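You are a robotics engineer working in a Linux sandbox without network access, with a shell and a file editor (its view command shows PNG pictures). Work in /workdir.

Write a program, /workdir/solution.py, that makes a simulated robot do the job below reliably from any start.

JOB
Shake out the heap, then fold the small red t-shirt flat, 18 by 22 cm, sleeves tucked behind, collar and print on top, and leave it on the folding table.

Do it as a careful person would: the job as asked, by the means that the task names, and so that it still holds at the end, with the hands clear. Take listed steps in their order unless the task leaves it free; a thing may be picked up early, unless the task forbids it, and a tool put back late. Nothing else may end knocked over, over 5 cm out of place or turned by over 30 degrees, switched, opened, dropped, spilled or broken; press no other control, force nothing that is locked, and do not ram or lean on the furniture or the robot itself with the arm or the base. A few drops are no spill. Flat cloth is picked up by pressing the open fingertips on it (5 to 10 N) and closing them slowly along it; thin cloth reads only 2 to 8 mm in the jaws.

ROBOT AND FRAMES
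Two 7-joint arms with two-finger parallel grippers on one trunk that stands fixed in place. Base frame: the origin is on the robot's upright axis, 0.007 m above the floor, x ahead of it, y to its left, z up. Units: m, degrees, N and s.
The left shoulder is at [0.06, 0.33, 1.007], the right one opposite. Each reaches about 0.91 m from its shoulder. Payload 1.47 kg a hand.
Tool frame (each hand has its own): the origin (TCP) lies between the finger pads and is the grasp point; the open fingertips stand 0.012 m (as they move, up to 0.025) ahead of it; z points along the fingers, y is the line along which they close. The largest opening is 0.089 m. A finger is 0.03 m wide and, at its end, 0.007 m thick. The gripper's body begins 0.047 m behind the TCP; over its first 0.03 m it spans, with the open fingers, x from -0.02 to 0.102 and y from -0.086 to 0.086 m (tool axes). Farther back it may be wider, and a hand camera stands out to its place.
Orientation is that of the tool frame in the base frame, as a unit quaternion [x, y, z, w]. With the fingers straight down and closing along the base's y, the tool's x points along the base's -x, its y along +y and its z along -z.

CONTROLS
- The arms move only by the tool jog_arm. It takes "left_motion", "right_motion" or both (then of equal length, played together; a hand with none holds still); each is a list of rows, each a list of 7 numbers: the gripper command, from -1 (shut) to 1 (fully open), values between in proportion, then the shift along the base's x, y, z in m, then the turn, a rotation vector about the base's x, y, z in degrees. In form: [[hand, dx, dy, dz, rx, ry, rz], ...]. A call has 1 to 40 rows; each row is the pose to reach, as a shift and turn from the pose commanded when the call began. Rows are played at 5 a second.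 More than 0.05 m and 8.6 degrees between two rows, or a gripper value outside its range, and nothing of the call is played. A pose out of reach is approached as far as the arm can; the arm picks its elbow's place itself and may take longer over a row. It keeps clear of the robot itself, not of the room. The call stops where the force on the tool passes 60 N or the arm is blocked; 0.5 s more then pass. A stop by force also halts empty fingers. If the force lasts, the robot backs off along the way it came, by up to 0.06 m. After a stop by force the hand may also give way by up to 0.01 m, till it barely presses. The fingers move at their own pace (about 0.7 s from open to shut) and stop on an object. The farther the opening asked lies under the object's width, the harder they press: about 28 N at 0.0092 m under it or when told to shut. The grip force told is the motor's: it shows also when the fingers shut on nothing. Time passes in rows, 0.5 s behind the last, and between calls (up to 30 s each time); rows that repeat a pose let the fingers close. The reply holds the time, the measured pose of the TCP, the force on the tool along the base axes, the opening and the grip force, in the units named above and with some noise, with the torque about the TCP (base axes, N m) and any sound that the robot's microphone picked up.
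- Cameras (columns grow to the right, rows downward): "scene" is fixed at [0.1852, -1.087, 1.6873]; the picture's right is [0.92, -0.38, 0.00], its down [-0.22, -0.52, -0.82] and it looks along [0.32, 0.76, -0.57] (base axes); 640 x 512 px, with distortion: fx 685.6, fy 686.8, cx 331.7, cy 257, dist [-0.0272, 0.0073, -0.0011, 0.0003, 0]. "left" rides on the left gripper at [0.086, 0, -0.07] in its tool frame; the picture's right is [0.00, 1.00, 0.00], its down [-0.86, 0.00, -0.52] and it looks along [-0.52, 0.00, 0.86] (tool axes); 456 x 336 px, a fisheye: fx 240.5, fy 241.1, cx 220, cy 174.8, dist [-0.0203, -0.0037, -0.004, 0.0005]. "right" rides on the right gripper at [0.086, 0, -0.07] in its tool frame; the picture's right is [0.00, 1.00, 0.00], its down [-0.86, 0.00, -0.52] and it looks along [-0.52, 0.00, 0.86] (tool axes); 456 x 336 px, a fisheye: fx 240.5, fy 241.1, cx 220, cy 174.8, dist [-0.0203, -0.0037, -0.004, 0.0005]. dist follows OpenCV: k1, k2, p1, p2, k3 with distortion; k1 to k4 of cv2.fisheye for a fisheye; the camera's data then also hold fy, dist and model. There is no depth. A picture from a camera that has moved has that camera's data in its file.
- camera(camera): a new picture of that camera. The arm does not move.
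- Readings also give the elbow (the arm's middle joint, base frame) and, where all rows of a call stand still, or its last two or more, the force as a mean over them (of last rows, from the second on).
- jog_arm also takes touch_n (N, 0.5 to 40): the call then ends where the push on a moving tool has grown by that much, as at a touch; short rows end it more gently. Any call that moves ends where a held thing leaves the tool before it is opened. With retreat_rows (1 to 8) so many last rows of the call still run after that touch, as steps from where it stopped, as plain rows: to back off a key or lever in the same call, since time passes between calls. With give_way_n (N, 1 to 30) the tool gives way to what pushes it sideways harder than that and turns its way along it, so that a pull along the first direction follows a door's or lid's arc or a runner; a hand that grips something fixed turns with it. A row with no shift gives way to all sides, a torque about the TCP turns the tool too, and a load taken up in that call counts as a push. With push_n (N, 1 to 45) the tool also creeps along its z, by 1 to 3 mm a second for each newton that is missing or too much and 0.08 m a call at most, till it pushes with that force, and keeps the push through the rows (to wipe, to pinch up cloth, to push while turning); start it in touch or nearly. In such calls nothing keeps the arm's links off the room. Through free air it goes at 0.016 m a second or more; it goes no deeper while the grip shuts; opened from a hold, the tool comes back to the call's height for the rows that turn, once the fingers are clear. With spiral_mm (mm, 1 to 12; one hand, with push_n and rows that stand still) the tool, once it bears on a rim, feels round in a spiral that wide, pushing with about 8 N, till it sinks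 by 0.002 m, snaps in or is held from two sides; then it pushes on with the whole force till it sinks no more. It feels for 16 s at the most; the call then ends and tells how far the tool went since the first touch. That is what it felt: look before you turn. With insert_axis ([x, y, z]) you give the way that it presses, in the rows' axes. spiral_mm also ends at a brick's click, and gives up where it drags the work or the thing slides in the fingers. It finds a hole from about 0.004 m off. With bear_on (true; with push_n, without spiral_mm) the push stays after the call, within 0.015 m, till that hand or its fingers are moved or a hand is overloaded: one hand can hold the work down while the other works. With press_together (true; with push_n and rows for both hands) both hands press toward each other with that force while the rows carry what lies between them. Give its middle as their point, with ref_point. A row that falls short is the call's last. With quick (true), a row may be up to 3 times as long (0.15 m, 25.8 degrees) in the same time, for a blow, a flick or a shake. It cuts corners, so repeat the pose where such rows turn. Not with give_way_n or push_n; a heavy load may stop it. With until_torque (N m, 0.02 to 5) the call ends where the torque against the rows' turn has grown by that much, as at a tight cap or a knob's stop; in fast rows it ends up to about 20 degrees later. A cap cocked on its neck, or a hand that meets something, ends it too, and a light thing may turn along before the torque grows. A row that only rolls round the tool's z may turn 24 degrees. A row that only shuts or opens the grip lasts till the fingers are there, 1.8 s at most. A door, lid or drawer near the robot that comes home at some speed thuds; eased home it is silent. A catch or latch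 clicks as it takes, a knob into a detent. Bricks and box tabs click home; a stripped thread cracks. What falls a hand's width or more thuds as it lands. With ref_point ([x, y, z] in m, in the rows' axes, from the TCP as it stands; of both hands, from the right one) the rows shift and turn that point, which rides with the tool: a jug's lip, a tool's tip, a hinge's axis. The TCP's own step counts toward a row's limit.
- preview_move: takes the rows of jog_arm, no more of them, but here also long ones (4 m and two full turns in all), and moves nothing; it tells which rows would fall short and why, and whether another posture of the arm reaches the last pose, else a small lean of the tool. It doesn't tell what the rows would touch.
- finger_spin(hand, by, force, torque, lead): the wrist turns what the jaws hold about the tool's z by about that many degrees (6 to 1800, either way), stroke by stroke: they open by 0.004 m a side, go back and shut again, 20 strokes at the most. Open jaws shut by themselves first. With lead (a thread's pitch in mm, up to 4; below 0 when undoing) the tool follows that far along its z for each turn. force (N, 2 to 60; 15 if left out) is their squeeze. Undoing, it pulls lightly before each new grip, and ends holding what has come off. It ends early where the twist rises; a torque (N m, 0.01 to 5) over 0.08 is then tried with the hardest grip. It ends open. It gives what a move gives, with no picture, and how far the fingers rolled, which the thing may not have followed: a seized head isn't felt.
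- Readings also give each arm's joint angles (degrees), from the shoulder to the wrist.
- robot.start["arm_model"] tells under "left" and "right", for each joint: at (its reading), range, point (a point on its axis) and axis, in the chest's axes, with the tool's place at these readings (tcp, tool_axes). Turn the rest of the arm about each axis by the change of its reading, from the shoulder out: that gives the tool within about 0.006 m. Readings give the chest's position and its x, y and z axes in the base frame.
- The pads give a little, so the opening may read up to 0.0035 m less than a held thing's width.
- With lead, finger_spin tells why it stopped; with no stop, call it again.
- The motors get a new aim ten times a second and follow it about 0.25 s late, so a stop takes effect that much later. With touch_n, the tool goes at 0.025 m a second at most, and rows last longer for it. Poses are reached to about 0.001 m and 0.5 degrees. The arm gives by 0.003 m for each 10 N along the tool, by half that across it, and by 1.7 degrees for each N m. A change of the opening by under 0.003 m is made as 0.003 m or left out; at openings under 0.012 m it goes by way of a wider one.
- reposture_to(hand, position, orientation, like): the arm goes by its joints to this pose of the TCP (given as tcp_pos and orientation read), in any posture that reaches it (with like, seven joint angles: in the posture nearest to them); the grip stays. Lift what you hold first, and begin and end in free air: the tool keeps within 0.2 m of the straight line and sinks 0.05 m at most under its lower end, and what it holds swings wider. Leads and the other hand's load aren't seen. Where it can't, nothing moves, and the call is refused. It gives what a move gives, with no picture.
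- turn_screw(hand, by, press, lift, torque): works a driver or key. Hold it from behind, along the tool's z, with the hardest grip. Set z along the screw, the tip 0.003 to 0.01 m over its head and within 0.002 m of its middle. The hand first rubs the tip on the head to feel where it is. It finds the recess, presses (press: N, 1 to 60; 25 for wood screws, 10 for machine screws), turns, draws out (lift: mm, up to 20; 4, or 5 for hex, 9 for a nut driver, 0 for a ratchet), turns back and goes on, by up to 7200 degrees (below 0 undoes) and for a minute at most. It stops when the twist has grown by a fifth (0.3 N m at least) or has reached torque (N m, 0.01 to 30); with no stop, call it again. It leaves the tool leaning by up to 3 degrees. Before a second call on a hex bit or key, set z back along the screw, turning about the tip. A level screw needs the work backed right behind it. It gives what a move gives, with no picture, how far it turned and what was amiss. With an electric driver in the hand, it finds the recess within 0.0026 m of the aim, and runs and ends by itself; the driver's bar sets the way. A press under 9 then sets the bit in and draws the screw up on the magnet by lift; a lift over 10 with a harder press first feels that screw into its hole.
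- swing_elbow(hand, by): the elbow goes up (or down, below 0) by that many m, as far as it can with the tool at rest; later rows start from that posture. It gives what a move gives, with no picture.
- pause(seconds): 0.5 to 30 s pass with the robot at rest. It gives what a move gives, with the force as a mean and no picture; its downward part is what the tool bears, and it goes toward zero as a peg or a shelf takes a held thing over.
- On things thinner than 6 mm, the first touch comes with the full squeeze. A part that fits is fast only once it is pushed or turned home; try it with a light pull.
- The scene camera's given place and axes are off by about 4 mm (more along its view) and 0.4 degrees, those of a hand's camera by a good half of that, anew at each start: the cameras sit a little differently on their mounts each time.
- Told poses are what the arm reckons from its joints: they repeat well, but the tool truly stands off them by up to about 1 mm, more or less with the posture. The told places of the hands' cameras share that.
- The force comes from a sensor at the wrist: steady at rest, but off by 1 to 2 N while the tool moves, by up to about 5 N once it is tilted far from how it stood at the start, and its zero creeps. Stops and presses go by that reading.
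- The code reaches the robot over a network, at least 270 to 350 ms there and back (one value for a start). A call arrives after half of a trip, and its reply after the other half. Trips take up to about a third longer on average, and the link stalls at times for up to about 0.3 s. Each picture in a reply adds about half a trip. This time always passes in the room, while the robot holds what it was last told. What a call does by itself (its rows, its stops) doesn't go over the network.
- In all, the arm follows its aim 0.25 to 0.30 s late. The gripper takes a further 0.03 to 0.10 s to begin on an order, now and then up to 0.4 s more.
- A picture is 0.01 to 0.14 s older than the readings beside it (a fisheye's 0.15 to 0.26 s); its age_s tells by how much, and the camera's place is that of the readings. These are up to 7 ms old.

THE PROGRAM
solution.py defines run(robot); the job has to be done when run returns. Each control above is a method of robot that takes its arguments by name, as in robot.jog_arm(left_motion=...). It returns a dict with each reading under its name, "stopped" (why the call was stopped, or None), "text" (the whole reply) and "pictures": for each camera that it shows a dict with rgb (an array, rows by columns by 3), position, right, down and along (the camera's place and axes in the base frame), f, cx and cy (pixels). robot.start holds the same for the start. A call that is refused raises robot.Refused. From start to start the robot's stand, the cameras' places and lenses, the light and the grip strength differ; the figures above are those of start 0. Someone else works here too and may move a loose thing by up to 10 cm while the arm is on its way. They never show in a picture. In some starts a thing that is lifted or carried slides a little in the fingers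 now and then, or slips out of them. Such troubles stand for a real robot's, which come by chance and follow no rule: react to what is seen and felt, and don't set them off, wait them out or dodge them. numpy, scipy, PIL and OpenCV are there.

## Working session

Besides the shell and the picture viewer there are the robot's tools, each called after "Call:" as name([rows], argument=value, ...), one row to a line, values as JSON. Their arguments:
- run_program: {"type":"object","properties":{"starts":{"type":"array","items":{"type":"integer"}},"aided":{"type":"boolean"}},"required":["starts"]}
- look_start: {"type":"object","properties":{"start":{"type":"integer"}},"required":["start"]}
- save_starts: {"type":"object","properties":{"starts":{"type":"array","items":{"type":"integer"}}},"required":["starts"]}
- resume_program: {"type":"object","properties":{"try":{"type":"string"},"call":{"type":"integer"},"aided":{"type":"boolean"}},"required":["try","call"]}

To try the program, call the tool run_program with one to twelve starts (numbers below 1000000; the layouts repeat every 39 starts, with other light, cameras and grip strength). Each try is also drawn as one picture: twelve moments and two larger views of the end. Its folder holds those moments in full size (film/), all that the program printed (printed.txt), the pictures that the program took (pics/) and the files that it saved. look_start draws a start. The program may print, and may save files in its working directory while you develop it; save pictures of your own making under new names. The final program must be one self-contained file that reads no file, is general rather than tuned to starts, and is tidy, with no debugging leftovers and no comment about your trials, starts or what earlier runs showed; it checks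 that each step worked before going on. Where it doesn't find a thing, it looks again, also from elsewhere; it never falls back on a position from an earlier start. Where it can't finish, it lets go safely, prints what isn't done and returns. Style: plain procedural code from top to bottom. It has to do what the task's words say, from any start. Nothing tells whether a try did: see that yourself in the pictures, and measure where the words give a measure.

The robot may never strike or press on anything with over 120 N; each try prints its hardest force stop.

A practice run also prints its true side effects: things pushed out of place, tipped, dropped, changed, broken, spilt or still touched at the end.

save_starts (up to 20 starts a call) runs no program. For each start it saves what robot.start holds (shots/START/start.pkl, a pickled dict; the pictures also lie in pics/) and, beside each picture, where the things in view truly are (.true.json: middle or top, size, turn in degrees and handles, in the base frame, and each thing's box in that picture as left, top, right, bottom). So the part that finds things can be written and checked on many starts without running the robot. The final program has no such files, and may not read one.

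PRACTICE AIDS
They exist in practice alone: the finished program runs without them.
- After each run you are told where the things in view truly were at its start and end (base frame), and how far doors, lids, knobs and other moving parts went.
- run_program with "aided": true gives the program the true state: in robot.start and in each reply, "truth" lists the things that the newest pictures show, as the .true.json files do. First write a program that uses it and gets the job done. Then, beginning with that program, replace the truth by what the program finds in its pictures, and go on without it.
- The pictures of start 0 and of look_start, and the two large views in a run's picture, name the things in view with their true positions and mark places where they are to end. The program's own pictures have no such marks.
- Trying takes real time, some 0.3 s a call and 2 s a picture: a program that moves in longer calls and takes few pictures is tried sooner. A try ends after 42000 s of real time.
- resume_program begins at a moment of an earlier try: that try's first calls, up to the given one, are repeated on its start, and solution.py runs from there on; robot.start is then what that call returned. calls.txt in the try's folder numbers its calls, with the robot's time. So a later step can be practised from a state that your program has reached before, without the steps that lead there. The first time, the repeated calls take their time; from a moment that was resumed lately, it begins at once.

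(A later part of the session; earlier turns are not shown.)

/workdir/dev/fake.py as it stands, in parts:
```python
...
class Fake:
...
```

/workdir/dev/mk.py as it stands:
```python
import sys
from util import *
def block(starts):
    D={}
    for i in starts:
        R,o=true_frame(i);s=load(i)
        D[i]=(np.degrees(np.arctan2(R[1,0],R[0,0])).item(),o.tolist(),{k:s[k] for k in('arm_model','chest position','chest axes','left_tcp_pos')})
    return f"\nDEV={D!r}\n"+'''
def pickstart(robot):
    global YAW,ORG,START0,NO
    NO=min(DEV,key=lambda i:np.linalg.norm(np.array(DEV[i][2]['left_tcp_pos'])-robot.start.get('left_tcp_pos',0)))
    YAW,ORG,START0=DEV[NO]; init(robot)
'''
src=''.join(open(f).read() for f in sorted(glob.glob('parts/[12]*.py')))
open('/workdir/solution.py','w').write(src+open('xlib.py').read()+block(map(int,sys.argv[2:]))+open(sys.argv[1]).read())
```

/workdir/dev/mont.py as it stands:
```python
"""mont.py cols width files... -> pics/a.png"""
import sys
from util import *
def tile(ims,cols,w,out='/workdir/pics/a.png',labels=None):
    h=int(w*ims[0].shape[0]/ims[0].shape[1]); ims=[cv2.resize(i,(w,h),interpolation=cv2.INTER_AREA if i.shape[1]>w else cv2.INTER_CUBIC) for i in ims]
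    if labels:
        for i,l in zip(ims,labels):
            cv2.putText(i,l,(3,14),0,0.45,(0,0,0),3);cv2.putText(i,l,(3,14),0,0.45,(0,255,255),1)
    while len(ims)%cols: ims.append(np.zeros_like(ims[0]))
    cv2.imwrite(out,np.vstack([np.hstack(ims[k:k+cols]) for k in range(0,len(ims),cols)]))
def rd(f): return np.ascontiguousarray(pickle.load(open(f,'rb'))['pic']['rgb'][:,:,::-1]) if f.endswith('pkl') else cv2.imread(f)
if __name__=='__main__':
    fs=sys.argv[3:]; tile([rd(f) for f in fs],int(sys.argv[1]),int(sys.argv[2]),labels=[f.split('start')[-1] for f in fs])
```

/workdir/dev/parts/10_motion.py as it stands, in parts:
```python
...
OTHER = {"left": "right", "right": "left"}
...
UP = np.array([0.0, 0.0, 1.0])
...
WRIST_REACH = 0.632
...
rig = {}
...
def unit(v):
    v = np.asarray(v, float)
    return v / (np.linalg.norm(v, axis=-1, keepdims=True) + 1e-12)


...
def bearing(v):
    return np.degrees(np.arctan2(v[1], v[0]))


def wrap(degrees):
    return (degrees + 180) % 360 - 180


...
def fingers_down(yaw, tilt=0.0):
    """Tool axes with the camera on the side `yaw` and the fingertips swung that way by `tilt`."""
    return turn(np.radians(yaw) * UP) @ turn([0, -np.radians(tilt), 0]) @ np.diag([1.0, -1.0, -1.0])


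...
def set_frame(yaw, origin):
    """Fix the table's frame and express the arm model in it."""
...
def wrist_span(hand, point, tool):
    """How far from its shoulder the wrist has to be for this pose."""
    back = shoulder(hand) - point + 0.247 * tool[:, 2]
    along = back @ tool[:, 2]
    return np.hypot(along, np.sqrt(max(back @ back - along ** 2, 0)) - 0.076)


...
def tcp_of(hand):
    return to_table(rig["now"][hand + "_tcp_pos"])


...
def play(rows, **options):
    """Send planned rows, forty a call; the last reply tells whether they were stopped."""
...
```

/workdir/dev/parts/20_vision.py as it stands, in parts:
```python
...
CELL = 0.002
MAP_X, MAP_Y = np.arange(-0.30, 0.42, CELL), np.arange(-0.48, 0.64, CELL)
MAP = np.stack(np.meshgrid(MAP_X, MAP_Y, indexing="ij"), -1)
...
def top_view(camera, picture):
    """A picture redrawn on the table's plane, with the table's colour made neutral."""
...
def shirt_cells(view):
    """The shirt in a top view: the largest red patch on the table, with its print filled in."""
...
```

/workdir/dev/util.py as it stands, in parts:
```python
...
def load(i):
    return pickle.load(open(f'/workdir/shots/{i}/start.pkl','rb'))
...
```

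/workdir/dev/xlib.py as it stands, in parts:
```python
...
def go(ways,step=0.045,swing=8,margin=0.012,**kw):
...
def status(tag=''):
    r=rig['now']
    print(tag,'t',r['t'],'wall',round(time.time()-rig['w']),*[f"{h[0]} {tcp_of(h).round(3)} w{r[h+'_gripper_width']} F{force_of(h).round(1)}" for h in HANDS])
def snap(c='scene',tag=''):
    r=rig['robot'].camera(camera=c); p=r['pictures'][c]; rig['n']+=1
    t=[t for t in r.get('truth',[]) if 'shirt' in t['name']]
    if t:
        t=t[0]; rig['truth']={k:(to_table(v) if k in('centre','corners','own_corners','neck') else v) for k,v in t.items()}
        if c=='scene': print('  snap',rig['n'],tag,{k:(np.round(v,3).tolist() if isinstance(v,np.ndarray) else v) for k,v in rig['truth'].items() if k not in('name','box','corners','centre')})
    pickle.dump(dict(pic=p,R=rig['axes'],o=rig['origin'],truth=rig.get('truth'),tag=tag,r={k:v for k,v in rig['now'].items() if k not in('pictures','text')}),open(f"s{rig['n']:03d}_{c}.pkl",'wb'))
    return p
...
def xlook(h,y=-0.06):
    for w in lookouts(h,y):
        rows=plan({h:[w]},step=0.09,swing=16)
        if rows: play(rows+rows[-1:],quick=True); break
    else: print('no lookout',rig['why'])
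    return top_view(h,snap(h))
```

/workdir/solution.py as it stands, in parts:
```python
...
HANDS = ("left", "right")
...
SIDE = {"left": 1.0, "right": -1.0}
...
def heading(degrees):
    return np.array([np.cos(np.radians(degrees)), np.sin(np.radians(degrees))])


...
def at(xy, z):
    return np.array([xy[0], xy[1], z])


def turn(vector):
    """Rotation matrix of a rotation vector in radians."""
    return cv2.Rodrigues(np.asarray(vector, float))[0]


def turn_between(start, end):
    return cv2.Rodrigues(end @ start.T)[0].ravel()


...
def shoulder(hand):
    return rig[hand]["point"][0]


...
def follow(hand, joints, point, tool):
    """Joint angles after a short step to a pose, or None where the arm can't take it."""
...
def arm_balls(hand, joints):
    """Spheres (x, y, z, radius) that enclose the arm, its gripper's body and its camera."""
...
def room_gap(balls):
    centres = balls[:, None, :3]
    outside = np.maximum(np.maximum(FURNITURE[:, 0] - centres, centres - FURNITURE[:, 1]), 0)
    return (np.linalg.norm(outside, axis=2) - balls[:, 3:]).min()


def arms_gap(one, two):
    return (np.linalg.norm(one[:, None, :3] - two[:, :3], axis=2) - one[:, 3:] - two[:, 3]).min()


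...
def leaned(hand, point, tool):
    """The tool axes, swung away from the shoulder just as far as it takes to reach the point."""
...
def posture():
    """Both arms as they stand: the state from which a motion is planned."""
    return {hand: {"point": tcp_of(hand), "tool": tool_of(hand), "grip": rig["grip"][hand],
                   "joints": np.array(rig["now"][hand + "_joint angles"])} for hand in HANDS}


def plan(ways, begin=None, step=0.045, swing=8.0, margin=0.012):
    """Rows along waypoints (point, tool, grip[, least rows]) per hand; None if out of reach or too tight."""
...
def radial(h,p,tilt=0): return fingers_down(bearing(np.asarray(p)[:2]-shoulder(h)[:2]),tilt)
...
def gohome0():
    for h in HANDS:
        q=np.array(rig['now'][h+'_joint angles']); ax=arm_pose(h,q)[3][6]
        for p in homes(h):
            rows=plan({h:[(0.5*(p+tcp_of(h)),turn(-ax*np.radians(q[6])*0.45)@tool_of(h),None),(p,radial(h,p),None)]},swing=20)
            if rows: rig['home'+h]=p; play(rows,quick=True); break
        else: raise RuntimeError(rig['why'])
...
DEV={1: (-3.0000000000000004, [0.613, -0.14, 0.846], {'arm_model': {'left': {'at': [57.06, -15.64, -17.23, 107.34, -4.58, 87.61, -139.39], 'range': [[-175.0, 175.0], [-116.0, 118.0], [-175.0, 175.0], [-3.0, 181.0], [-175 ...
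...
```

```bash
cd /workdir/dev; cat > chain.py <<'EOF'
import numpy as np
def sim(rows,L=0.40,N=12,lag=0.12,drag=2.0,lin=0.5,mu=0.5,kb=0.02):
    # rows (B,K,2)
    B,K,_=rows.shape; dt=0.004; l=L/N
    X=rows[:,:1,:]+np.stack([np.zeros(N+1),-l*np.arange(N+1)],1); X[...,1]=np.maximum(X[...,1],0); V=np.zeros_like(X); h=rows[:,0].copy()
    for t in np.arange(0,0.2*(K-1)+0.4,dt):
        k=min(int(t/0.2),K-2); s=min(t/0.2-k,1); h+=(rows[:,k]*(1-s)+rows[:,k+1]*s-h)*dt/lag
        T=np.gradient(X,axis=1);T/=np.linalg.norm(T,axis=2,keepdims=True)+1e-9;n=T[...,::-1]*[1,-1];vn=(V*n).sum(2,keepdims=True)
        V=V-dt*(drag*np.abs(vn)*vn*n+lin*V);V[...,1]-=9.81*dt
        c=(X[:,:-2]-2*X[:,1:-1]+X[:,2:])*9.81*kb**3/l**4*dt; V[:,:-2]-=c;V[:,2:]-=c;V[:,1:-1]+=2*c
        Y=X+V*dt;Y[:,0]=h
        for it in range(5):
            for o in (0,1):
                a=Y[:,o:-1:2];b=Y[:,o+1::2];d=b-a;d*=0.5*(1-l/(np.linalg.norm(d,axis=2,keepdims=True)+1e-9));a+=d;b-=d;Y[:,0]=h
        pen=np.maximum(-Y[...,1],0);Y[...,1]+=pen;dx=Y[...,0]-X[...,0];Y[...,0]-=np.clip(dx,-mu*pen,mu*pen)
        V=(Y-X)/dt;X=Y
    return X
if __name__=='__main__':
  rng=np.random.default_rng(0);np.set_printoptions(precision=2,suppress=True,linewidth=150)
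  for xmin,xmax in ((0,0.3),(-0.05,0.2),(-0.08,0.15)):
    K=11
    m=np.stack([np.interp(np.arange(K),[0,2,4,K-1],[0,xmin,xmax,0]),np.interp(np.arange(K),[0,2,K-1],[0.45,0.45,0.04])],1);sd=np.ones_like(m)*0.07
    for g in range(14):
        R=m+sd*rng.normal(size=(200,K,2));R[...,0]=R[...,0].clip(xmin,xmax);R[...,1]=R[...,1].clip(0.04,0.46);R[:,0,1]=0.45
        for k in range(1,K):
            if k>=K-1:R[:,k]=[0,0.04]
            d=R[:,k]-R[:,k-1];R[:,k]=R[:,k-1]+d*np.minimum(1,0.14/(np.linalg.norm(d,axis=1,keepdims=True)+1e-9))
        sc=0
        for kw in(dict(),dict(lag=0.18,drag=3,lin=1)):
            X=sim(R,**kw); sc=sc+(X[:,-1,0]-2*np.linalg.norm(R[:,-1]-[0,0.04],axis=1))/2
        e=np.argsort(-sc)[:25];m=R[e].mean(0);sd=0.5*sd+0.5*R[e].std(0)+0.002
    print(xmin,xmax,sc[e].mean(),'\n',m.T)
EOF
time python3 chain.py
```

```text
0 0.3 0.3940412521297706 
 [[0.22 0.12 0.01 0.07 0.19 0.3  0.28 0.24 0.19 0.11 0.  ]
 [0.45 0.43 0.43 0.44 0.42 0.39 0.45 0.34 0.22 0.12 0.04]]
-0.05 0.2 0.3520457441584496 
 [[ 0.18  0.07 -0.04 -0.01  0.11  0.2   0.19  0.19  0.19  0.08  0.  ]
 [ 0.45  0.42  0.37  0.45  0.41  0.37  0.46  0.34  0.21  0.13  0.04]]
-0.08 0.15 0.2904031930288304 
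 [[ 0.14  0.01 -0.07  0.01  0.13  0.15  0.13  0.14  0.12  0.04  0.  ]
 [ 0.45  0.42  0.41  0.44  0.36  0.45  0.43  0.3   0.17  0.1   0.04]]
real	0m43.696s
user	0m43.648s
sys	0m0.032s
```

```bash
cd /workdir/dev; cat > e0.py <<'EOF'
def run(robot): pickstart(robot); gohome0()
EOF
python3 mk.py e0.py 1 3 7 11; cat > t5.py <<'EOF'
from fake import *
exec(open('/workdir/solution.py').read())
def warp(goal):
    st=posture()
    for h,(p,M) in goal.items():
        a=st[h];q=a['joints'];M=leaned(h,p,M);sp=turn_between(a['tool'],M)
        for s in np.linspace(0.1,1,10):
            q=follow(h,q,a['point']+s*(p-a['point']),turn(s*sp)@a['tool'])
            if q is None: return None
        st[h]={'point':p,'tool':M,'joints':q,'grip':-1}
    return st
w=0.26
for i in (1,3,7,11):
    run(Fake(i));print('start',i)
    for ang in range(-90,91,15):
        for sg in (1,-1):
            d=-sg*heading(ang);u=heading(ang+90);C=[]
            for x in np.arange(-0.18,0.2,0.02):
                for y in np.arange(-0.34,0.45,0.03):
                    for T in np.arange(0.46,0.19,-0.02):
                        ok=True
                        for h in HANDS:
                            e=np.array([x,y])+SIDE[h]*w/2*u;s=e-d*T
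                            if e[0]<-0.185 or e[1]<-0.345 or np.linalg.norm(at(e,0.04)-shoulder(h))>0.87 or np.linalg.norm(at(s,0.42)-shoulder(h))>0.88: ok=False;break
                            for k in (0,0.2,0.42):
                                f=e+SIDE[h]*0.03*u-d*k
                                if f[0]<-0.24 or f[1]<-0.39 or f[0]>0.36 or (f[0]>0.04 and f[1]>0.19): ok=False
                        if ok: C.append((T,x,y))
            C.sort(reverse=True);res=None
            rng=np.random.default_rng(0)
            for T in sorted(set(c[0] for c in C),reverse=True):
                cc=[c for c in C if c[0]==T];rng.shuffle(cc)
                for _,x,y in cc[:12]:
                    E={h:np.array([x,y])+SIDE[h]*w/2*u for h in HANDS}
                    st=warp({h:(at(E[h]-d*T,0.42),radial(h,E[h]-d*T)) for h in HANDS})
                    if st is None: continue
                    b=[arm_balls(h,st[h]['joints']) for h in HANDS]
                    if min(room_gap(b[0]),room_gap(b[1]),arms_gap(*b))<0.012: continue
                    if plan({h:[(at(E[h],0.04),radial(h,E[h]),None)] for h in HANDS},begin=st,step=0.08,swing=16): res=(T,x,y);break
                if res: break
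            if res: print('  ',ang,sg,np.round(res,2),end='')
        print()
EOF
time python3 t5.py
```

```text
start 1




   -30 1 [ 0.2  -0.1   0.02]
   -15 1 [ 0.28 -0.14 -0.01]
   0 1 [ 0.3  -0.18  0.02]
   15 1 [ 0.22 -0.14 -0.16]





start 3
   -90 1 [ 0.46 -0.02  0.08]   -90 -1 [ 0.28 -0.04 -0.34]
   -75 -1 [ 0.46  0.06 -0.31]











start 7













start 11











   75 1 [ 0.38 -0.04 -0.19]   75 -1 [0.42 0.04 0.14]
   90 1 [ 0.46  0.02 -0.25]
real	0m28.267s
user	0m28.378s
sys	0m0.047s
```

```bash
cd /workdir/dev; cat >> xlib.py <<'EOF'
import builtins
def print(*a,**k):
    with open('log.txt','a') as f: builtins.print(*a,**k,file=f)
def gripof(w): return w/0.0445-1
def tipz(M): return -0.0245*M[2,2]+0.015*abs(M[2,0])
def pinch_plans(h,p,closing,opening,tol=0):
    az=bearing(p-shoulder(h)[:2]); C=[]
    for dev in (0,-15,15,-30,30,-50,50,-70,70,90):
        for s in (90,-90):
            for tilt in (0,15,30,45):
                yaw=closing+s+dev; C.append((abs(dev)+0.7*tilt+0.15*abs(wrap(yaw-az)),yaw,tilt))
    for _,yaw,tilt in sorted(C):
        M=fingers_down(yaw,tilt); q=at(p,tipz(M)+0.016)
        if abs(wrap(yaw-az))>135 or wrist_span(h,q,M)>WRIST_REACH: continue
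        g=gripof(opening); mid=0.5*(tcp_of(h)+at(p,0.2))
        rows=plan({h:[(at(p,0.16),M,g),(at(p,0.07),M,g,2),(q,M,g,2)]},step=0.09,swing=20)
        if rows: yield rows
def close(hands,force=8,n=5):
    go({h:[(None,None,None,n),(tcp_of(h)+0.001*UP,None,-1,5),(None,None,-1,1)] for h in hands},push_n=force,margin=0)
def drop(h,w=0.04):
    go({h:[(tcp_of(h)+0.001*UP,None,gripof(w),2),(tcp_of(h)+0.13*UP,None,None)]})
def tip_of(mask,d,depth=0.022):
    P=MAP[mask]; t=P[np.argmax(P@d)]; near=P[np.linalg.norm(P-t,axis=1)<0.05]; inw=unit(near.mean(0)-t)
    return t+depth*inw,inw
EOF
cat > e7.py <<'EOF'
def run(robot):
    pickstart(robot); gohome0()
    h=min(HANDS,key=lambda h:np.linalg.norm(shoulder(h)[:2]-[0,-0.05])); o=OTHER[h]
    k=list(DEV).index(NO)
    A,B=np.array([-0.04,0.17]),np.array([0.03,-0.33])
    if abs(YAW)<20: A=np.array([0.0,0.10]); go({o:[(np.array([-0.33,0.17,0.25]),fingers_down(-60,0),1)]})
    for cyc in range(4):
        v=xlook(h); m=shirt_cells(v); snap(tag='lying'); print('area',m.sum()*CELL**2)
        if cyc==3: break
        P=MAP[m]; c=P.mean(0)
        if cyc==0:
            Q=P[P[:,0]>-0.17]; d=unit(Q[np.argmax(np.linalg.norm(Q-c,axis=1))]-c)
        else: d=unit(A-B)
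        p,inw=tip_of(m&(MAP[...,0]>-0.19),d,0.02 if k%2==0 else 0.012)
        play(next(pinch_plans(h,p,bearing(inw)+(90 if k%2==0 else 0),0.05 if cyc else 0.035)),quick=True)
        close([h]); status('pinched')
        top=at(A,0.56)
        go({h:[(at(p,0.15),None,None),(top,radial(h,top,30),None)]},step=0.07,swing=16,quick=True)
        if k//2%2==0: sh=[(top-0.13*UP,None,None),(top,None,None)]*3
        else: sh=[(top+[0,-0.12,0],None,None),(None,None,None),(top,None,None),(None,None,None)]*2
        go({h:sh+[(None,None,None,2)]},step=0.14,swing=24,quick=True)
        status('shaken'); snap(tag='hanging'); snap(h)
        go({h:[(at(A+0.25*(B-A),0.36),radial(h,A,10),None),(at(B,0.045),radial(h,B),None)]})
        drop(h)
    status('end')
EOF
S="0 3 7 11 4 5 8 10 12 13 14 16"; python3 mk.py e7.py $S && rm -f /tmp/fake/*; python3 fake.py $S | grep -B1 FAIL | cut -c1-200; grep -c end /tmp/fake/log.txt; grep -E "end|lookout" /tmp/fake/log.txt | cut -c1-150
```

```text
=== start 12
FAIL ('left', 'room', array([-0.23480704,  0.23737116,  0.31      ])) [33, 459, 365] if abs(YAW)<20: A=np.array([0.0,0.10]); go({o:[(np.array([-0.33,0.17,0.25]),fingers_down(-60,0),1)]})
11
end t 66.5 wall 1 l [-0.33  0.17  0.25] w0.089 F[0. 0. 0.] r [-0.1   -0.06   0.427] w0.089 F[0. 0. 0.]
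end t 64.2 wall 1 l [-0.066 -0.06   0.431] w0.089 F[0. 0. 0.] r [-0.615 -0.294  0.33 ] w0.0888 F[0. 0. 0.]
end t 66.2 wall 1 l [-0.513  0.448  0.33 ] w0.0887 F[0. 0. 0.] r [-0.063 -0.06   0.489] w0.089 F[0. 0. 0.]
end t 66.0 wall 1 l [-0.602  0.141  0.33 ] w0.0887 F[0. 0. 0.] r [-0.066 -0.06   0.431] w0.089 F[0. 0. 0.]
end t 66.0 wall 1 l [-0.33  0.17  0.25] w0.089 F[0. 0. 0.] r [-0.066 -0.06   0.431] w0.089 F[0. 0. 0.]
end t 64.5 wall 1 l [-0.134 -0.06   0.423] w0.089 F[0. 0. 0.] r [-0.527 -0.215  0.33 ] w0.0888 F[0. 0. 0.]
end t 66.8 wall 1 l [-0.33  0.17  0.25] w0.089 F[0. 0. 0.] r [-0.1   -0.06   0.427] w0.089 F[0. 0. 0.]
end t 65.5 wall 1 l [-0.1   -0.06   0.427] w0.089 F[0. 0. 0.] r [-0.552 -0.281  0.33 ] w0.0889 F[0. 0. 0.]
end t 64.5 wall 1 l [-0.066 -0.06   0.431] w0.089 F[0. 0. 0.] r [-0.572 -0.258  0.33 ] w0.0887 F[0. 0. 0.]
end t 67.3 wall 1 l [-0.33  0.17  0.25] w0.089 F[0. 0. 0.] r [-0.1   -0.06   0.427] w0.089 F[0. 0. 0.]
end t 65.8 wall 1 l [-0.066 -0.06   0.431] w0.089 F[0. 0. 0.] r [-0.596 -0.262  0.33 ] w0.0887 F[0. 0. 0.]
```

```bash
cd /workdir/dev; S="0 3 7 11 4 5 8 10 9 13 14 16"; python3 mk.py e7.py $S && rm -f /tmp/fake/*; python3 fake.py 9 | grep -B1 FAIL | cut -c1-200
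```

```text
(no output)
```

Call:
run_program(starts=[0,3,7,11,4,5,8,10,9,13,14,16], aided=true)

```text
start 0: the program ran to its end; ended at 88 s after 39 calls; force stops 0; side effects: none; picture: runs/009_start0/film.png
truly, at the start (base frame, m): small red t-shirt middle [0.578, -0.111, 0.872], its own corners (two of the hem, then the upper outer ends) [[0.639, -0.105, 0.848], [0.558, -0.133, 0.883], [0.514, 0.0, 0.847], [0.651, -0.165, 0.847]], the middle of its top edge [0.537, -0.113, 0.855], 21% lying open; towel warmer door middle [0.726, 0.303, 1.045], turned to 0.0 degrees (shut 0.0, open 110.0); towel warmer switch middle [0.725, 0.154, 0.88], turned to -7.0 degrees (shut -7.0, open 7.0)
truly, at the end (base frame, m): small red t-shirt middle [0.605, -0.221, 0.864], its own corners (two of the hem, then the upper outer ends) [[0.65, -0.084, 0.849], [0.547, -0.153, 0.879], [0.651, -0.464, 0.856], [0.563, -0.085, 0.847]], the middle of its top edge [0.59, -0.298, 0.851], 34% lying open
truly, parts that move: towel warmer door turns from 0 (shut) to 110 (open) degrees: 0 at the start, 0 to 0 on the way, 0 at the end; towel warmer switch turns from -7 (shut) to 7 (open) degrees: -7 at the start, -7 to -7 on the way, -7 at the end; tumble dryer water tank slides from 0 (shut) to 200 (open) mm: 0 at the start, 0 to 0 on the way, 0 at the end; tumble dryer program dial turns from 0 (shut) to 315 (open) degrees: 0 at the start, 0 to 0 on the way, 0 at the end

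start 3: the program ran to its end; ended at 87 s after 38 calls; force stops 0; side effects: none; picture: runs/009_start3/film.png
truly, at the start (base frame, m): folding table top [0.485, 0.448, 0.845], turned -38.0 degrees; small red t-shirt middle [0.386, 0.377, 0.871], its own corners (two of the hem, then the upper outer ends) [[0.416, 0.43, 0.847], [0.407, 0.395, 0.874], [0.332, 0.463, 0.846], [0.476, 0.427, 0.846]], the middle of its top edge [0.364, 0.355, 0.852], 22% lying open; towel warmer switch middle [0.328, 0.684, 0.879], turned to -7.0 degrees (shut -7.0, open 7.0); towel warmer door middle [0.21, 0.776, 1.044], turned to 0.0 degrees (shut 0.0, open 110.0); towel warmer plug middle [0.653, 0.822, 1.045], turned -38.0 degrees; towel warmer cord middle [0.615, 0.815, 0.907]
truly, at the end (base frame, m): folding table top [0.485, 0.448, 0.845], turned -38.0 degrees; small red t-shirt middle [0.554, 0.389, 0.858], its own corners (two of the hem, then the upper outer ends) [[0.5, 0.372, 0.851], [0.363, 0.48, 0.847], [0.428, 0.543, 0.849], [0.77, 0.251, 0.861]], the middle of its top edge [0.645, 0.458, 0.847], 48% lying open
truly, parts that move: towel warmer switch turns from -7 (shut) to 7 (open) degrees: -7 at the start, -7 to -7 on the way, -7 at the end; towel warmer door turns from 0 (shut) to 110 (open) degrees: 0 at the start, 0 to 0 on the way, 0 at the end; tumble dryer water tank slides from 0 (shut) to 200 (open) mm: 0 at the start, 0 to 0 on the way, 0 at the end; tumble dryer program dial turns from 0 (shut) to 315 (open) degrees: 0 at the start, 0 to 0 on the way, 0 at the end

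start 7: the program ran to its end; ended at 85 s after 38 calls; force stops 0; side effects: none; picture: runs/009_start7/film.png
truly, at the start (base frame, m): folding table top [0.439, -0.487, 0.859], turned -129.0 degrees; small red t-shirt middle [0.354, -0.385, 0.889], its own corners (two of the hem, then the upper outer ends) [[0.425, -0.422, 0.86], [0.356, -0.397, 0.86], [0.31, -0.337, 0.86], [0.343, -0.482, 0.86]], the middle of its top edge [0.265, -0.35, 0.855], 19% lying open; guest towel middle [0.492, 0.269, 1.11], its own corners [[0.365, 0.358, 0.938], [0.605, 0.164, 0.94], [0.618, 0.182, 0.971], [0.384, 0.369, 0.972]], 5% lying open
truly, at the end (base frame, m): folding table top [0.439, -0.487, 0.859], turned -129.0 degrees; small red t-shirt middle [0.345, -0.571, 0.875], its own corners (two of the hem, then the upper outer ends) [[0.358, -0.531, 0.861], [0.494, -0.392, 0.862], [0.361, -0.47, 0.86], [0.255, -0.773, 0.869]], the middle of its top edge [0.256, -0.575, 0.862], 39% lying open; guest towel middle [0.492, 0.269, 1.11], its own corners [[0.365, 0.358, 0.938], [0.605, 0.164, 0.94], [0.618, 0.182, 0.971], [0.384, 0.369, 0.972]], 5% lying open
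truly, parts that move: tumble dryer water tank slides from 0 (shut) to 200 (open) mm: 0 at the start, 0 to 0 on the way, 0 at the end; towel warmer door turns from 0 (shut) to 110 (open) degrees: 0 at the start, 0 to 0 on the way, 0 at the end

start 11: the program crashed; ended at 74 s after 30 calls; force stops 0; side effects: race tee is still touched; picture: runs/009_start11/film.png
truly, at the start (base frame, m): folding table top [0.611, -0.363, 0.844], turned -139.0 degrees; small red t-shirt middle [0.579, -0.236, 0.873], its own corners (two of the hem, then the upper outer ends) [[0.523, -0.213, 0.846], [0.561, -0.236, 0.846], [0.538, -0.351, 0.846], [0.618, -0.126, 0.845]], the middle of its top edge [0.61, -0.23, 0.849], 22% lying open
truly, at the end (base frame, m): folding table top [0.611, -0.363, 0.844], turned -139.0 degrees; small red t-shirt middle [0.716, -0.231, 1.104], its own corners (two of the hem, then the upper outer ends) [[0.728, -0.218, 1.377], [0.769, -0.133, 1.105], [0.621, -0.274, 0.895], [0.739, -0.259, 1.057]], the middle of its top edge [0.78, -0.233, 0.946], 12% lying open
truly, parts that move: towel warmer door turns from 0 (shut) to 110 (open) degrees: 0 at the start, 0 to 0 on the way, 0 at the end; tumble dryer water tank slides from 0 (shut) to 200 (open) mm: 0 at the start, 0 to 0 on the way, 0 at the end; tumble dryer program dial turns from 0 (shut) to 315 (open) degrees: 0 at the start, 0 to 0 on the way, 0 at the end
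Traceback (most recent call last):
  File "solution.py", line 474, in run
    go({h:sh+[(None,None,None,2)]},step=0.14,swing=24,quick=True)
    ~~^^^^^^^^^^^^^^^^^^^^^^^^^^^^^^^^^^^^^^^^^^^^^^^^^^^^^^^^^^^
  File "solution.py", line 365, in go
    if rows is None: raise RuntimeError(str(rig['why']))
                     ^^^^^^^^^^^^^^^^^^^^^^^^^^^^^^^^^^^
RuntimeError: ('right', 'reach', array([-0.04,  0.05,  0.56]))

start 4: the program ran to its end; ended at 92 s after 39 calls; force stops 0; side effects: none; picture: runs/009_start4/film.png
truly, at the start (base frame, m): folding table top [0.609, -0.163, 0.851], turned -94.0 degrees; small red t-shirt middle [0.526, -0.147, 0.877], its own corners (two of the hem, then the upper outer ends) [[0.613, -0.189, 0.86], [0.584, -0.164, 0.876], [0.451, -0.226, 0.867], [0.618, -0.092, 0.852]], the middle of its top edge [0.604, -0.165, 0.888], 22% lying open; towel warmer door middle [0.725, 0.249, 1.05], turned to 0.0 degrees (shut 0.0, open 110.0); towel warmer switch middle [0.715, 0.1, 0.885], turned to -7.0 degrees (shut -7.0, open 7.0)
truly, at the end (base frame, m): folding table top [0.609, -0.163, 0.851], turned -94.0 degrees; small red t-shirt middle [0.575, -0.315, 0.87], its own corners (two of the hem, then the upper outer ends) [[0.593, -0.206, 0.853], [0.568, -0.166, 0.853], [0.627, -0.217, 0.852], [0.604, -0.448, 0.867]], the middle of its top edge [0.652, -0.422, 0.853], 32% lying open
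truly, parts that move: towel warmer door turns from 0 (shut) to 110 (open) degrees: 0 at the start, 0 to 0 on the way, 0 at the end; towel warmer switch turns from -7 (shut) to 7 (open) degrees: -7 at the start, -7 to -7 on the way, -7 at the end; tumble dryer water tank slides from 0 (shut) to 200 (open) mm: 0 at the start, 0 to 0 on the way, 0 at the end

start 5: the program ran to its end; ended at 88 s after 38 calls; force stops 0; side effects: none; picture: runs/009_start5/film.png
truly, at the start (base frame, m): small red t-shirt middle [0.521, 0.316, 0.887], its own corners (two of the hem, then the upper outer ends) [[0.502, 0.327, 0.856], [0.509, 0.281, 0.857], [0.541, 0.376, 0.856], [0.444, 0.286, 0.856]], the middle of its top edge [0.493, 0.383, 0.862], 19% lying open; towel warmer door middle [0.376, 0.703, 1.054], turned to 0.0 degrees (shut 0.0, open 110.0); towel warmer switch middle [0.473, 0.59, 0.889], turned to -7.0 degrees (shut -7.0, open 7.0)
truly, at the end (base frame, m): folding table top [0.581, 0.327, 0.855], turned -50.0 degrees; small red t-shirt middle [0.657, 0.265, 0.87], its own corners (two of the hem, then the upper outer ends) [[0.596, 0.216, 0.873], [0.838, 0.081, 0.885], [0.676, 0.297, 0.856], [0.505, 0.391, 0.856]], the middle of its top edge [0.552, 0.316, 0.857], 41% lying open
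truly, parts that move: towel warmer door turns from 0 (shut) to 110 (open) degrees: 0 at the start, 0 to 0 on the way, 0 at the end; towel warmer switch turns from -7 (shut) to 7 (open) degrees: -7 at the start, -7 to -7 on the way, -7 at the end; tumble dryer water tank slides from 0 (shut) to 200 (open) mm: 0 at the start, 0 to 0 on the way, 0 at the end; tumble dryer program dial turns from 0 (shut) to 315 (open) degrees: 0 at the start, 0 to 0 on the way, 0 at the end

start 8: the program ran to its end; ended at 102 s after 39 calls; force stops 0; side effects: none; picture: runs/009_start8/film.png
truly, at the start (base frame, m): folding table top [0.64, -0.172, 0.855], turned -95.0 degrees; small red t-shirt middle [0.554, -0.071, 0.882], its own corners (two of the hem, then the upper outer ends) [[0.514, -0.005, 0.874], [0.557, -0.041, 0.9], [0.533, -0.176, 0.859], [0.48, -0.001, 0.856]], the middle of its top edge [0.526, -0.044, 0.856], 20% lying open
truly, at the end (base frame, m): folding table top [0.64, -0.172, 0.855], turned -95.0 degrees; small red t-shirt middle [0.61, -0.292, 0.876], its own corners (two of the hem, then the upper outer ends) [[0.606, -0.164, 0.882], [0.564, -0.143, 0.856], [0.671, -0.199, 0.866], [0.677, -0.465, 0.856]], the middle of its top edge [0.626, -0.337, 0.859], 33% lying open
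truly, parts that move: towel warmer door turns from 0 (shut) to 110 (open) degrees: 0 at the start, 0 to 0 on the way, 0 at the end; towel warmer switch turns from -7 (shut) to 7 (open) degrees: -7 at the start, -7 to -7 on the way, -7 at the end; tumble dryer water tank slides from 0 (shut) to 200 (open) mm: 0 at the start, 0 to 0 on the way, 0 at the end; tumble dryer program dial turns from 0 (shut) to 315 (open) degrees: 0 at the start, 0 to 0 on the way, 0 at the end

start 10: the program ran to its end; ended at 92 s after 38 calls; force stops 0; side effects: none; picture: runs/009_start10/film.png
truly, at the start (base frame, m): folding table top [0.536, 0.378, 0.861], turned -46.0 degrees; small red t-shirt middle [0.439, 0.365, 0.893], its own corners (two of the hem, then the upper outer ends) [[0.437, 0.315, 0.863], [0.411, 0.36, 0.883], [0.508, 0.317, 0.863], [0.35, 0.355, 0.862]], the middle of its top edge [0.514, 0.419, 0.866], 18% lying open; towel warmer switch middle [0.411, 0.632, 0.895], turned to -7.0 degrees (shut -7.0, open 7.0); towel warmer door middle [0.307, 0.739, 1.06], turned to 0.0 degrees (shut 0.0, open 110.0); towel warmer plug middle [0.752, 0.727, 1.061], turned -46.0 degrees; towel warmer cord middle [0.713, 0.725, 0.923]
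truly, at the end (base frame, m): folding table top [0.536, 0.378, 0.861], turned -46.0 degrees; small red t-shirt middle [0.603, 0.306, 0.87], its own corners (two of the hem, then the upper outer ends) [[0.389, 0.365, 0.876], [0.488, 0.272, 0.883], [0.79, 0.157, 0.878], [0.519, 0.478, 0.87]], the middle of its top edge [0.742, 0.377, 0.865], 60% lying open
truly, parts that move: towel warmer switch turns from -7 (shut) to 7 (open) degrees: -7 at the start, -7 to -7 on the way, -7 at the end; towel warmer door turns from 0 (shut) to 110 (open) degrees: 0 at the start, 0 to 0 on the way, 0 at the end; tumble dryer water tank slides from 0 (shut) to 200 (open) mm: 0 at the start, 0 to 0 on the way, 0 at the end; tumble dryer program dial turns from 0 (shut) to 315 (open) degrees: 0 at the start, 0 to 0 on the way, 0 at the end

start 9: the program ran to its end; ended at 92 s after 39 calls; force stops 0; side effects: none; picture: runs/009_start9/film.png
truly, at the start (base frame, m): folding table top [0.638, -0.191, 0.858], turned -97.0 degrees; small red t-shirt middle [0.543, -0.164, 0.886], its own corners (two of the hem, then the upper outer ends) [[0.525, -0.238, 0.866], [0.534, -0.237, 0.863], [0.548, -0.267, 0.859], [0.491, -0.07, 0.859]], the middle of its top edge [0.6, -0.168, 0.872], 21% lying open; towel warmer switch middle [0.756, 0.067, 0.892], turned to -7.0 degrees (shut -7.0, open 7.0); towel warmer door middle [0.773, 0.215, 1.057], turned to 0.0 degrees (shut 0.0, open 110.0)
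truly, at the end (base frame, m): folding table top [0.638, -0.191, 0.858], turned -97.0 degrees; small red t-shirt middle [0.603, -0.331, 0.879], its own corners (two of the hem, then the upper outer ends) [[0.66, -0.195, 0.86], [0.605, -0.226, 0.862], [0.573, -0.359, 0.859], [0.653, -0.315, 0.866]], the middle of its top edge [0.619, -0.529, 0.86], 32% lying open
truly, parts that move: towel warmer switch turns from -7 (shut) to 7 (open) degrees: -7 at the start, -7 to -7 on the way, -7 at the end; towel warmer door turns from 0 (shut) to 110 (open) degrees: 0 at the start, 0 to 0 on the way, 0 at the end; tumble dryer water tank slides from 0 (shut) to 200 (open) mm: 0 at the start, 0 to 0 on the way, 0 at the end

start 13: the program ran to its end; ended at 88 s after 38 calls; force stops 0; side effects: none; picture: runs/009_start13/film.png
truly, at the start (base frame, m): folding table top [0.516, 0.408, 0.858], turned -42.0 degrees; small red t-shirt middle [0.416, 0.383, 0.885], its own corners (two of the hem, then the upper outer ends) [[0.332, 0.331, 0.87], [0.384, 0.354, 0.863], [0.473, 0.284, 0.861], [0.338, 0.346, 0.859]], the middle of its top edge [0.438, 0.386, 0.864], 20% lying open; towel warmer door middle [0.262, 0.753, 1.057], turned to 0.0 degrees (shut 0.0, open 110.0); towel warmer switch middle [0.373, 0.653, 0.892], turned to -7.0 degrees (shut -7.0, open 7.0)
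truly, at the end (base frame, m): folding table top [0.516, 0.408, 0.858], turned -42.0 degrees; small red t-shirt middle [0.593, 0.34, 0.873], its own corners (two of the hem, then the upper outer ends) [[0.688, 0.388, 0.876], [0.802, 0.193, 0.868], [0.47, 0.317, 0.877], [0.535, 0.388, 0.859]], the middle of its top edge [0.472, 0.472, 0.873], 38% lying open
truly, parts that move: towel warmer door turns from 0 (shut) to 110 (open) degrees: 0 at the start, 0 to 0 on the way, 0 at the end; towel warmer switch turns from -7 (shut) to 7 (open) degrees: -7 at the start, -7 to -7 on the way, -7 at the end; tumble dryer water tank slides from 0 (shut) to 200 (open) mm: 0 at the start, 0 to 0 on the way, 0 at the end; tumble dryer program dial turns from 0 (shut) to 315 (open) degrees: 0 at the start, 0 to 0 on the way, 0 at the end

start 14: the program ran to its end; ended at 99 s after 39 calls; force stops 0; side effects: none; picture: runs/009_start14/film.png
truly, at the start (base frame, m): folding table top [0.638, -0.181, 0.849], turned -96.0 degrees; small red t-shirt middle [0.525, -0.16, 0.879], its own corners (two of the hem, then the upper outer ends) [[0.579, -0.16, 0.859], [0.549, -0.166, 0.862], [0.537, -0.068, 0.85], [0.591, -0.171, 0.85]], the middle of its top edge [0.499, -0.189, 0.857], 19% lying open; towel warmer switch middle [0.752, 0.079, 0.883], turned to -7.0 degrees (shut -7.0, open 7.0); towel warmer door middle [0.766, 0.228, 1.048], turned to 0.0 degrees (shut 0.0, open 110.0)
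truly, at the end (base frame, m): folding table top [0.638, -0.181, 0.849], turned -96.0 degrees; small red t-shirt middle [0.634, -0.265, 0.865], its own corners (two of the hem, then the upper outer ends) [[0.745, -0.291, 0.853], [0.645, -0.516, 0.855], [0.7, -0.226, 0.85], [0.621, -0.207, 0.85]], the middle of its top edge [0.653, -0.112, 0.85], 39% lying open
truly, parts that move: towel warmer switch turns from -7 (shut) to 7 (open) degrees: -7 at the start, -7 to -7 on the way, -7 at the end; towel warmer door turns from 0 (shut) to 110 (open) degrees: 0 at the start, 0 to 0 on the way, 0 at the end; tumble dryer water tank slides from 0 (shut) to 200 (open) mm: 0 at the start, 0 to 0 on the way, 0 at the end

start 16: the program ran to its end; ended at 87 s after 38 calls; force stops 0; side effects: none; picture: runs/009_start16/film.png
truly, at the start (base frame, m): folding table top [0.498, 0.413, 0.853], turned -38.0 degrees; small red t-shirt middle [0.46, 0.324, 0.884], its own corners (two of the hem, then the upper outer ends) [[0.465, 0.266, 0.854], [0.463, 0.318, 0.864], [0.575, 0.329, 0.854], [0.321, 0.353, 0.854]], the middle of its top edge [0.49, 0.394, 0.861], 22% lying open; towel warmer door middle [0.223, 0.742, 1.052], turned to 0.0 degrees (shut 0.0, open 110.0)
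truly, at the end (base frame, m): folding table top [0.498, 0.413, 0.853], turned -38.0 degrees; small red t-shirt middle [0.641, 0.318, 0.865], its own corners (two of the hem, then the upper outer ends) [[0.542, 0.424, 0.855], [0.44, 0.339, 0.854], [0.655, 0.423, 0.858], [0.807, 0.319, 0.859]], the middle of its top edge [0.811, 0.234, 0.857], 42% lying open
truly, parts that move: towel warmer door turns from 0 (shut) to 110 (open) degrees: 0 at the start, 0 to 0 on the way, 0 at the end; tumble dryer water tank slides from 0 (shut) to 200 (open) mm: 0 at the start, 0 to 0 on the way, 0 at the end; tumble dryer program dial turns from 0 (shut) to 315 (open) degrees: 0 at the start, 0 to 0 on the way, 0 at the end
```

```bash
cd /workdir; for d in runs/009_*; do echo $d $(grep area $d/log.txt | cut -c5-10) $(grep ^end $d/log.txt | cut -c1-22) $(grep -E "^(pinched|shaken)" $d/log.txt | grep -oE "w0.0[01][0-9]*|w0.0 ") open $(grep lying $d/log.txt | grep -oE "open': [0-9.]*" | cut -c8-); done; grep -hE "stopped|short|>" runs/009_*/log.txt | cut -c1-200 | head -20
```

```text
runs/009_start0 0.027 0.046 0.048 0.048 end t 87.0 wall 812 l w0.004 w0.0035 w0.0044 w0.004 w0.0053 w0.0044 open 0.21 0.33 0.34 0.34
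runs/009_start10 0.023 0.040 0.061 0.086 end t 90.8 wall 887 l w0.004 w0.0036 w0.0032 w0.0029 w0.0029 w0.0029 open 0.18 0.28 0.42 0.6
runs/009_start11 0.029 0.072 0.061 w0.0025 w0.0025 w0.0028 w0.0028 w0.0025 open 0.22 0.48 0.42
runs/009_start13 0.028 0.052 0.057 0.055 end t 87.4 wall 792 l w0.0024 w0.0024 w0.0031 w0.0031 w0.0037 w0.0037 open 0.2 0.36 0.4 0.38
runs/009_start14 0.025 0.039 0.046 0.054 end t 97.7 wall 1010 l w0.0079 w0.0065 w0.0085 w0.0068 w0.004 w0.0032 open 0.19 0.27 0.34 0.39
runs/009_start16 0.031 0.057 0.061 0.057 end t 86.1 wall 787 l w0.0032 w0.0027 w0.0041 w0.0041 w0.0032 w0.0032 open 0.22 0.4 0.46 0.42
runs/009_start3 0.031 0.050 0.057 0.068 end t 86.2 wall 799 l w0.0033 w0.0033 w0.0037 w0.0037 w0.0033 w0.0033 open 0.22 0.36 0.43 0.48
runs/009_start4 0.031 0.041 0.056 0.046 end t 90.2 wall 916 l w0.0055 w0.0048 w0.0053 w0.0048 w0.006 w0.0048 open 0.22 0.32 0.38 0.32
runs/009_start5 0.027 0.025 0.059 0.057 end t 86.8 wall 704 l w0.0 w0.0 w0.0032 w0.0032 w0.0041 w0.0041 open 0.19 0.2 0.41 0.41
runs/009_start7 0.027 0.043 0.042 0.054 end t 84.0 wall 986 l w0.008 w0.0071 w0.0068 w0.0065 w0.0048 w0.0048 open 0.19 0.3 0.3 0.39
runs/009_start8 0.026 0.026 0.026 0.047 end t 100.7 wall 823 l w0.0 w0.0 w0.0 w0.0 w0.002 w0.002 open 0.2 0.2 0.2 0.33
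runs/009_start9 0.027 0.045 0.049 0.041 end t 90.6 wall 939 l w0.0072 w0.0055 w0.004 w0.004 w0.0032 w0.0025 open 0.21 0.32 0.35 0.32
  short right 0.006 [26. 14.  3. 53. -1. 57.  1.] [24.7, 13.0, 5.1, 55.6, -1.0, 56.1, 0.1]
  short right 0.008 [24. 14.  7. 53. -3. 57.  1.] [22.6, 12.5, 7.9, 56.9, -2.3, 55.2, 0.7]
  short right 0.001 [13. 15. 22. 53. -9. 58.  3.] [21.8, 14.8, 9.8, 51.9, -3.6, 57.9, 1.2]
  short right 0.006 [23. 14.  8. 53. -3. 57.  1.] [21.6, 13.1, 9.4, 55.5, -2.7, 56.1, 0.8]
  short right 0.0 [ 10.  16.  27.  52. -11.  58.   4.] [20.8, 14.9, 11.1, 52.0, -3.9, 58.1, 1.2]
  short left 0.001 [-23. -16.  -1.  63.   0. 102.   1.] [-13.6, -16.0, -5.8, 62.6, -3.4, 102.5, 2.4]
  short left 0.007 [  3. -16. -15.  61. -10. 104.   6.] [1.5, -16.8, -13.5, 63.2, -10.5, 103.8, 6.1]
  short left 0.001 [ -7. -17.  -9.  63.  -7. 102.   5.] [2.2, -17.4, -13.9, 63.4, -10.4, 102.3, 6.8]
  short left 0.006 [ 10. -16. -19.  61. -13. 105.   8.] [6.6, -17.3, -16.8, 63.1, -11.6, 104.0, 6.9]
  short right 0.006 [-26.  24.  60.  49. -34.  62.  12.] [-25.0, 22.9, 58.0, 49.8, -32.0, 62.1, 11.4]
  short right 0.001 [-27.  23.  61.  51. -33.  60.  12.] [-23.7, 19.4, 50.3, 52.9, -24.9, 57.4, 9.5]
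  short right 0.006 [-28.  27.  69.  48. -42.  64.  14.] [-30.0, 25.0, 68.1, 51.2, -39.5, 62.7, 14.5]
  short left 0.008 [ -3. -19. -13.  65. -10. 104.   7.] [-2.2, -19.6, -13.0, 66.0, -11.5, 104.4, 6.9]
  short left 0.006 [  8. -20. -18.  64. -15. 105.  10.] [5.8, -20.4, -16.6, 65.8, -15.0, 104.9, 9.3]
  short right 0.006 [ -2.  14.  34.  54. -13.  61.   5.] [-0.3, 11.9, 30.2, 56.9, -9.8, 58.9, 4.5]
  short right 0.0 [-12.  17.  51.  53. -22.  62.   9.] [-1.2, 14.2, 33.5, 53.0, -13.0, 61.2, 5.1]
  short right 0.001 [-12.  16.  50.  53. -21.  62.   8.] [-1.1, 13.1, 32.6, 55.0, -12.2, 59.6, 5.2]
  short right 0.006 [ -0.  14.  32.  54. -12.  61.   5.] [0.2, 11.7, 29.1, 57.1, -8.9, 58.5, 3.4]
  short right 0.001 [-12.  16.  50.  54. -20.  61.   8.] [-0.7, 13.6, 32.1, 54.0, -11.7, 60.4, 4.5]
  short left 0.005 [-14. -23.  -7.  70.  -7. 104.   5.] [-13.6, -24.2, -6.4, 71.2, -8.3, 103.3, 5.5]
```

```bash
cd /workdir/dev; cat > dv.py <<'EOF'
"""dev helpers that load the solution's parts"""
import sys,re
from util import *
import util
from mont import tile
for f in sorted(glob.glob('/workdir/dev/parts/*.py')): exec(compile(open(f).read(),f,'exec'))
def restore(f):
    d=pickle.load(open(f,'rb'))
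    st=d.get('start') or load(int(re.search(r'_start(\d+)',f).group(1))%39)
    rig.update(start=st,now=d['r'],grip={h:1 for h in HANDS}); set_frame(np.degrees(np.arctan2(d['R'][1,0],d['R'][0,0])),d['o'])
    return d
def view_of(f):
    d=restore(f); v=top_view(f.split('_')[-1][:-4],d['pic']); v['truth']=d.get('truth'); v['tag']=d.get('tag'); return v
def px(p): return int(round((MAP_Y[-1]-p[1])/CELL)),int(round((MAP_X[-1]-p[0])/CELL))
def draw(v,mask=None,truth=True):
    im=np.clip(np.exp(v['tone'])*215,0,255)[...,::-1]; im=255*(im/255)**0.8; im[~v['seen']]*=0.5
    im=np.ascontiguousarray(im[::-1,::-1].astype(np.uint8))
    if mask is not None: cv2.drawContours(im,cv2.findContours(np.ascontiguousarray(mask[::-1,::-1]).astype(np.uint8),0,1)[0],-1,(0,255,0),1)
    if truth and v.get('truth'):
        for k,p in enumerate([*v['truth']['own_corners'],v['truth']['neck']]): cv2.circle(im,px(p),4,[(255,255,0),(255,255,0),(0,255,255),(0,255,255),(255,0,255)][k],-1 if p[2]>0.004 else 1)
    return im
def crop(im): return im[40:335,170:540]
if __name__=='__main__':
    ims=[];fs=sys.argv[3:]
    for f in fs:
        v=view_of(f); ims.append(crop(draw(v,shirt_cells(v))))
    tile(ims,int(sys.argv[1]),int(sys.argv[2]),labels=[f.split('start')[-1][:-4] for f in fs])
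EOF
python3 dv.py 6 330 ../runs/009_start{0,3,4,5,7,9,10,13,14,16}/s0{05,09,13}_[lr]*
```

```text
(no output)
```

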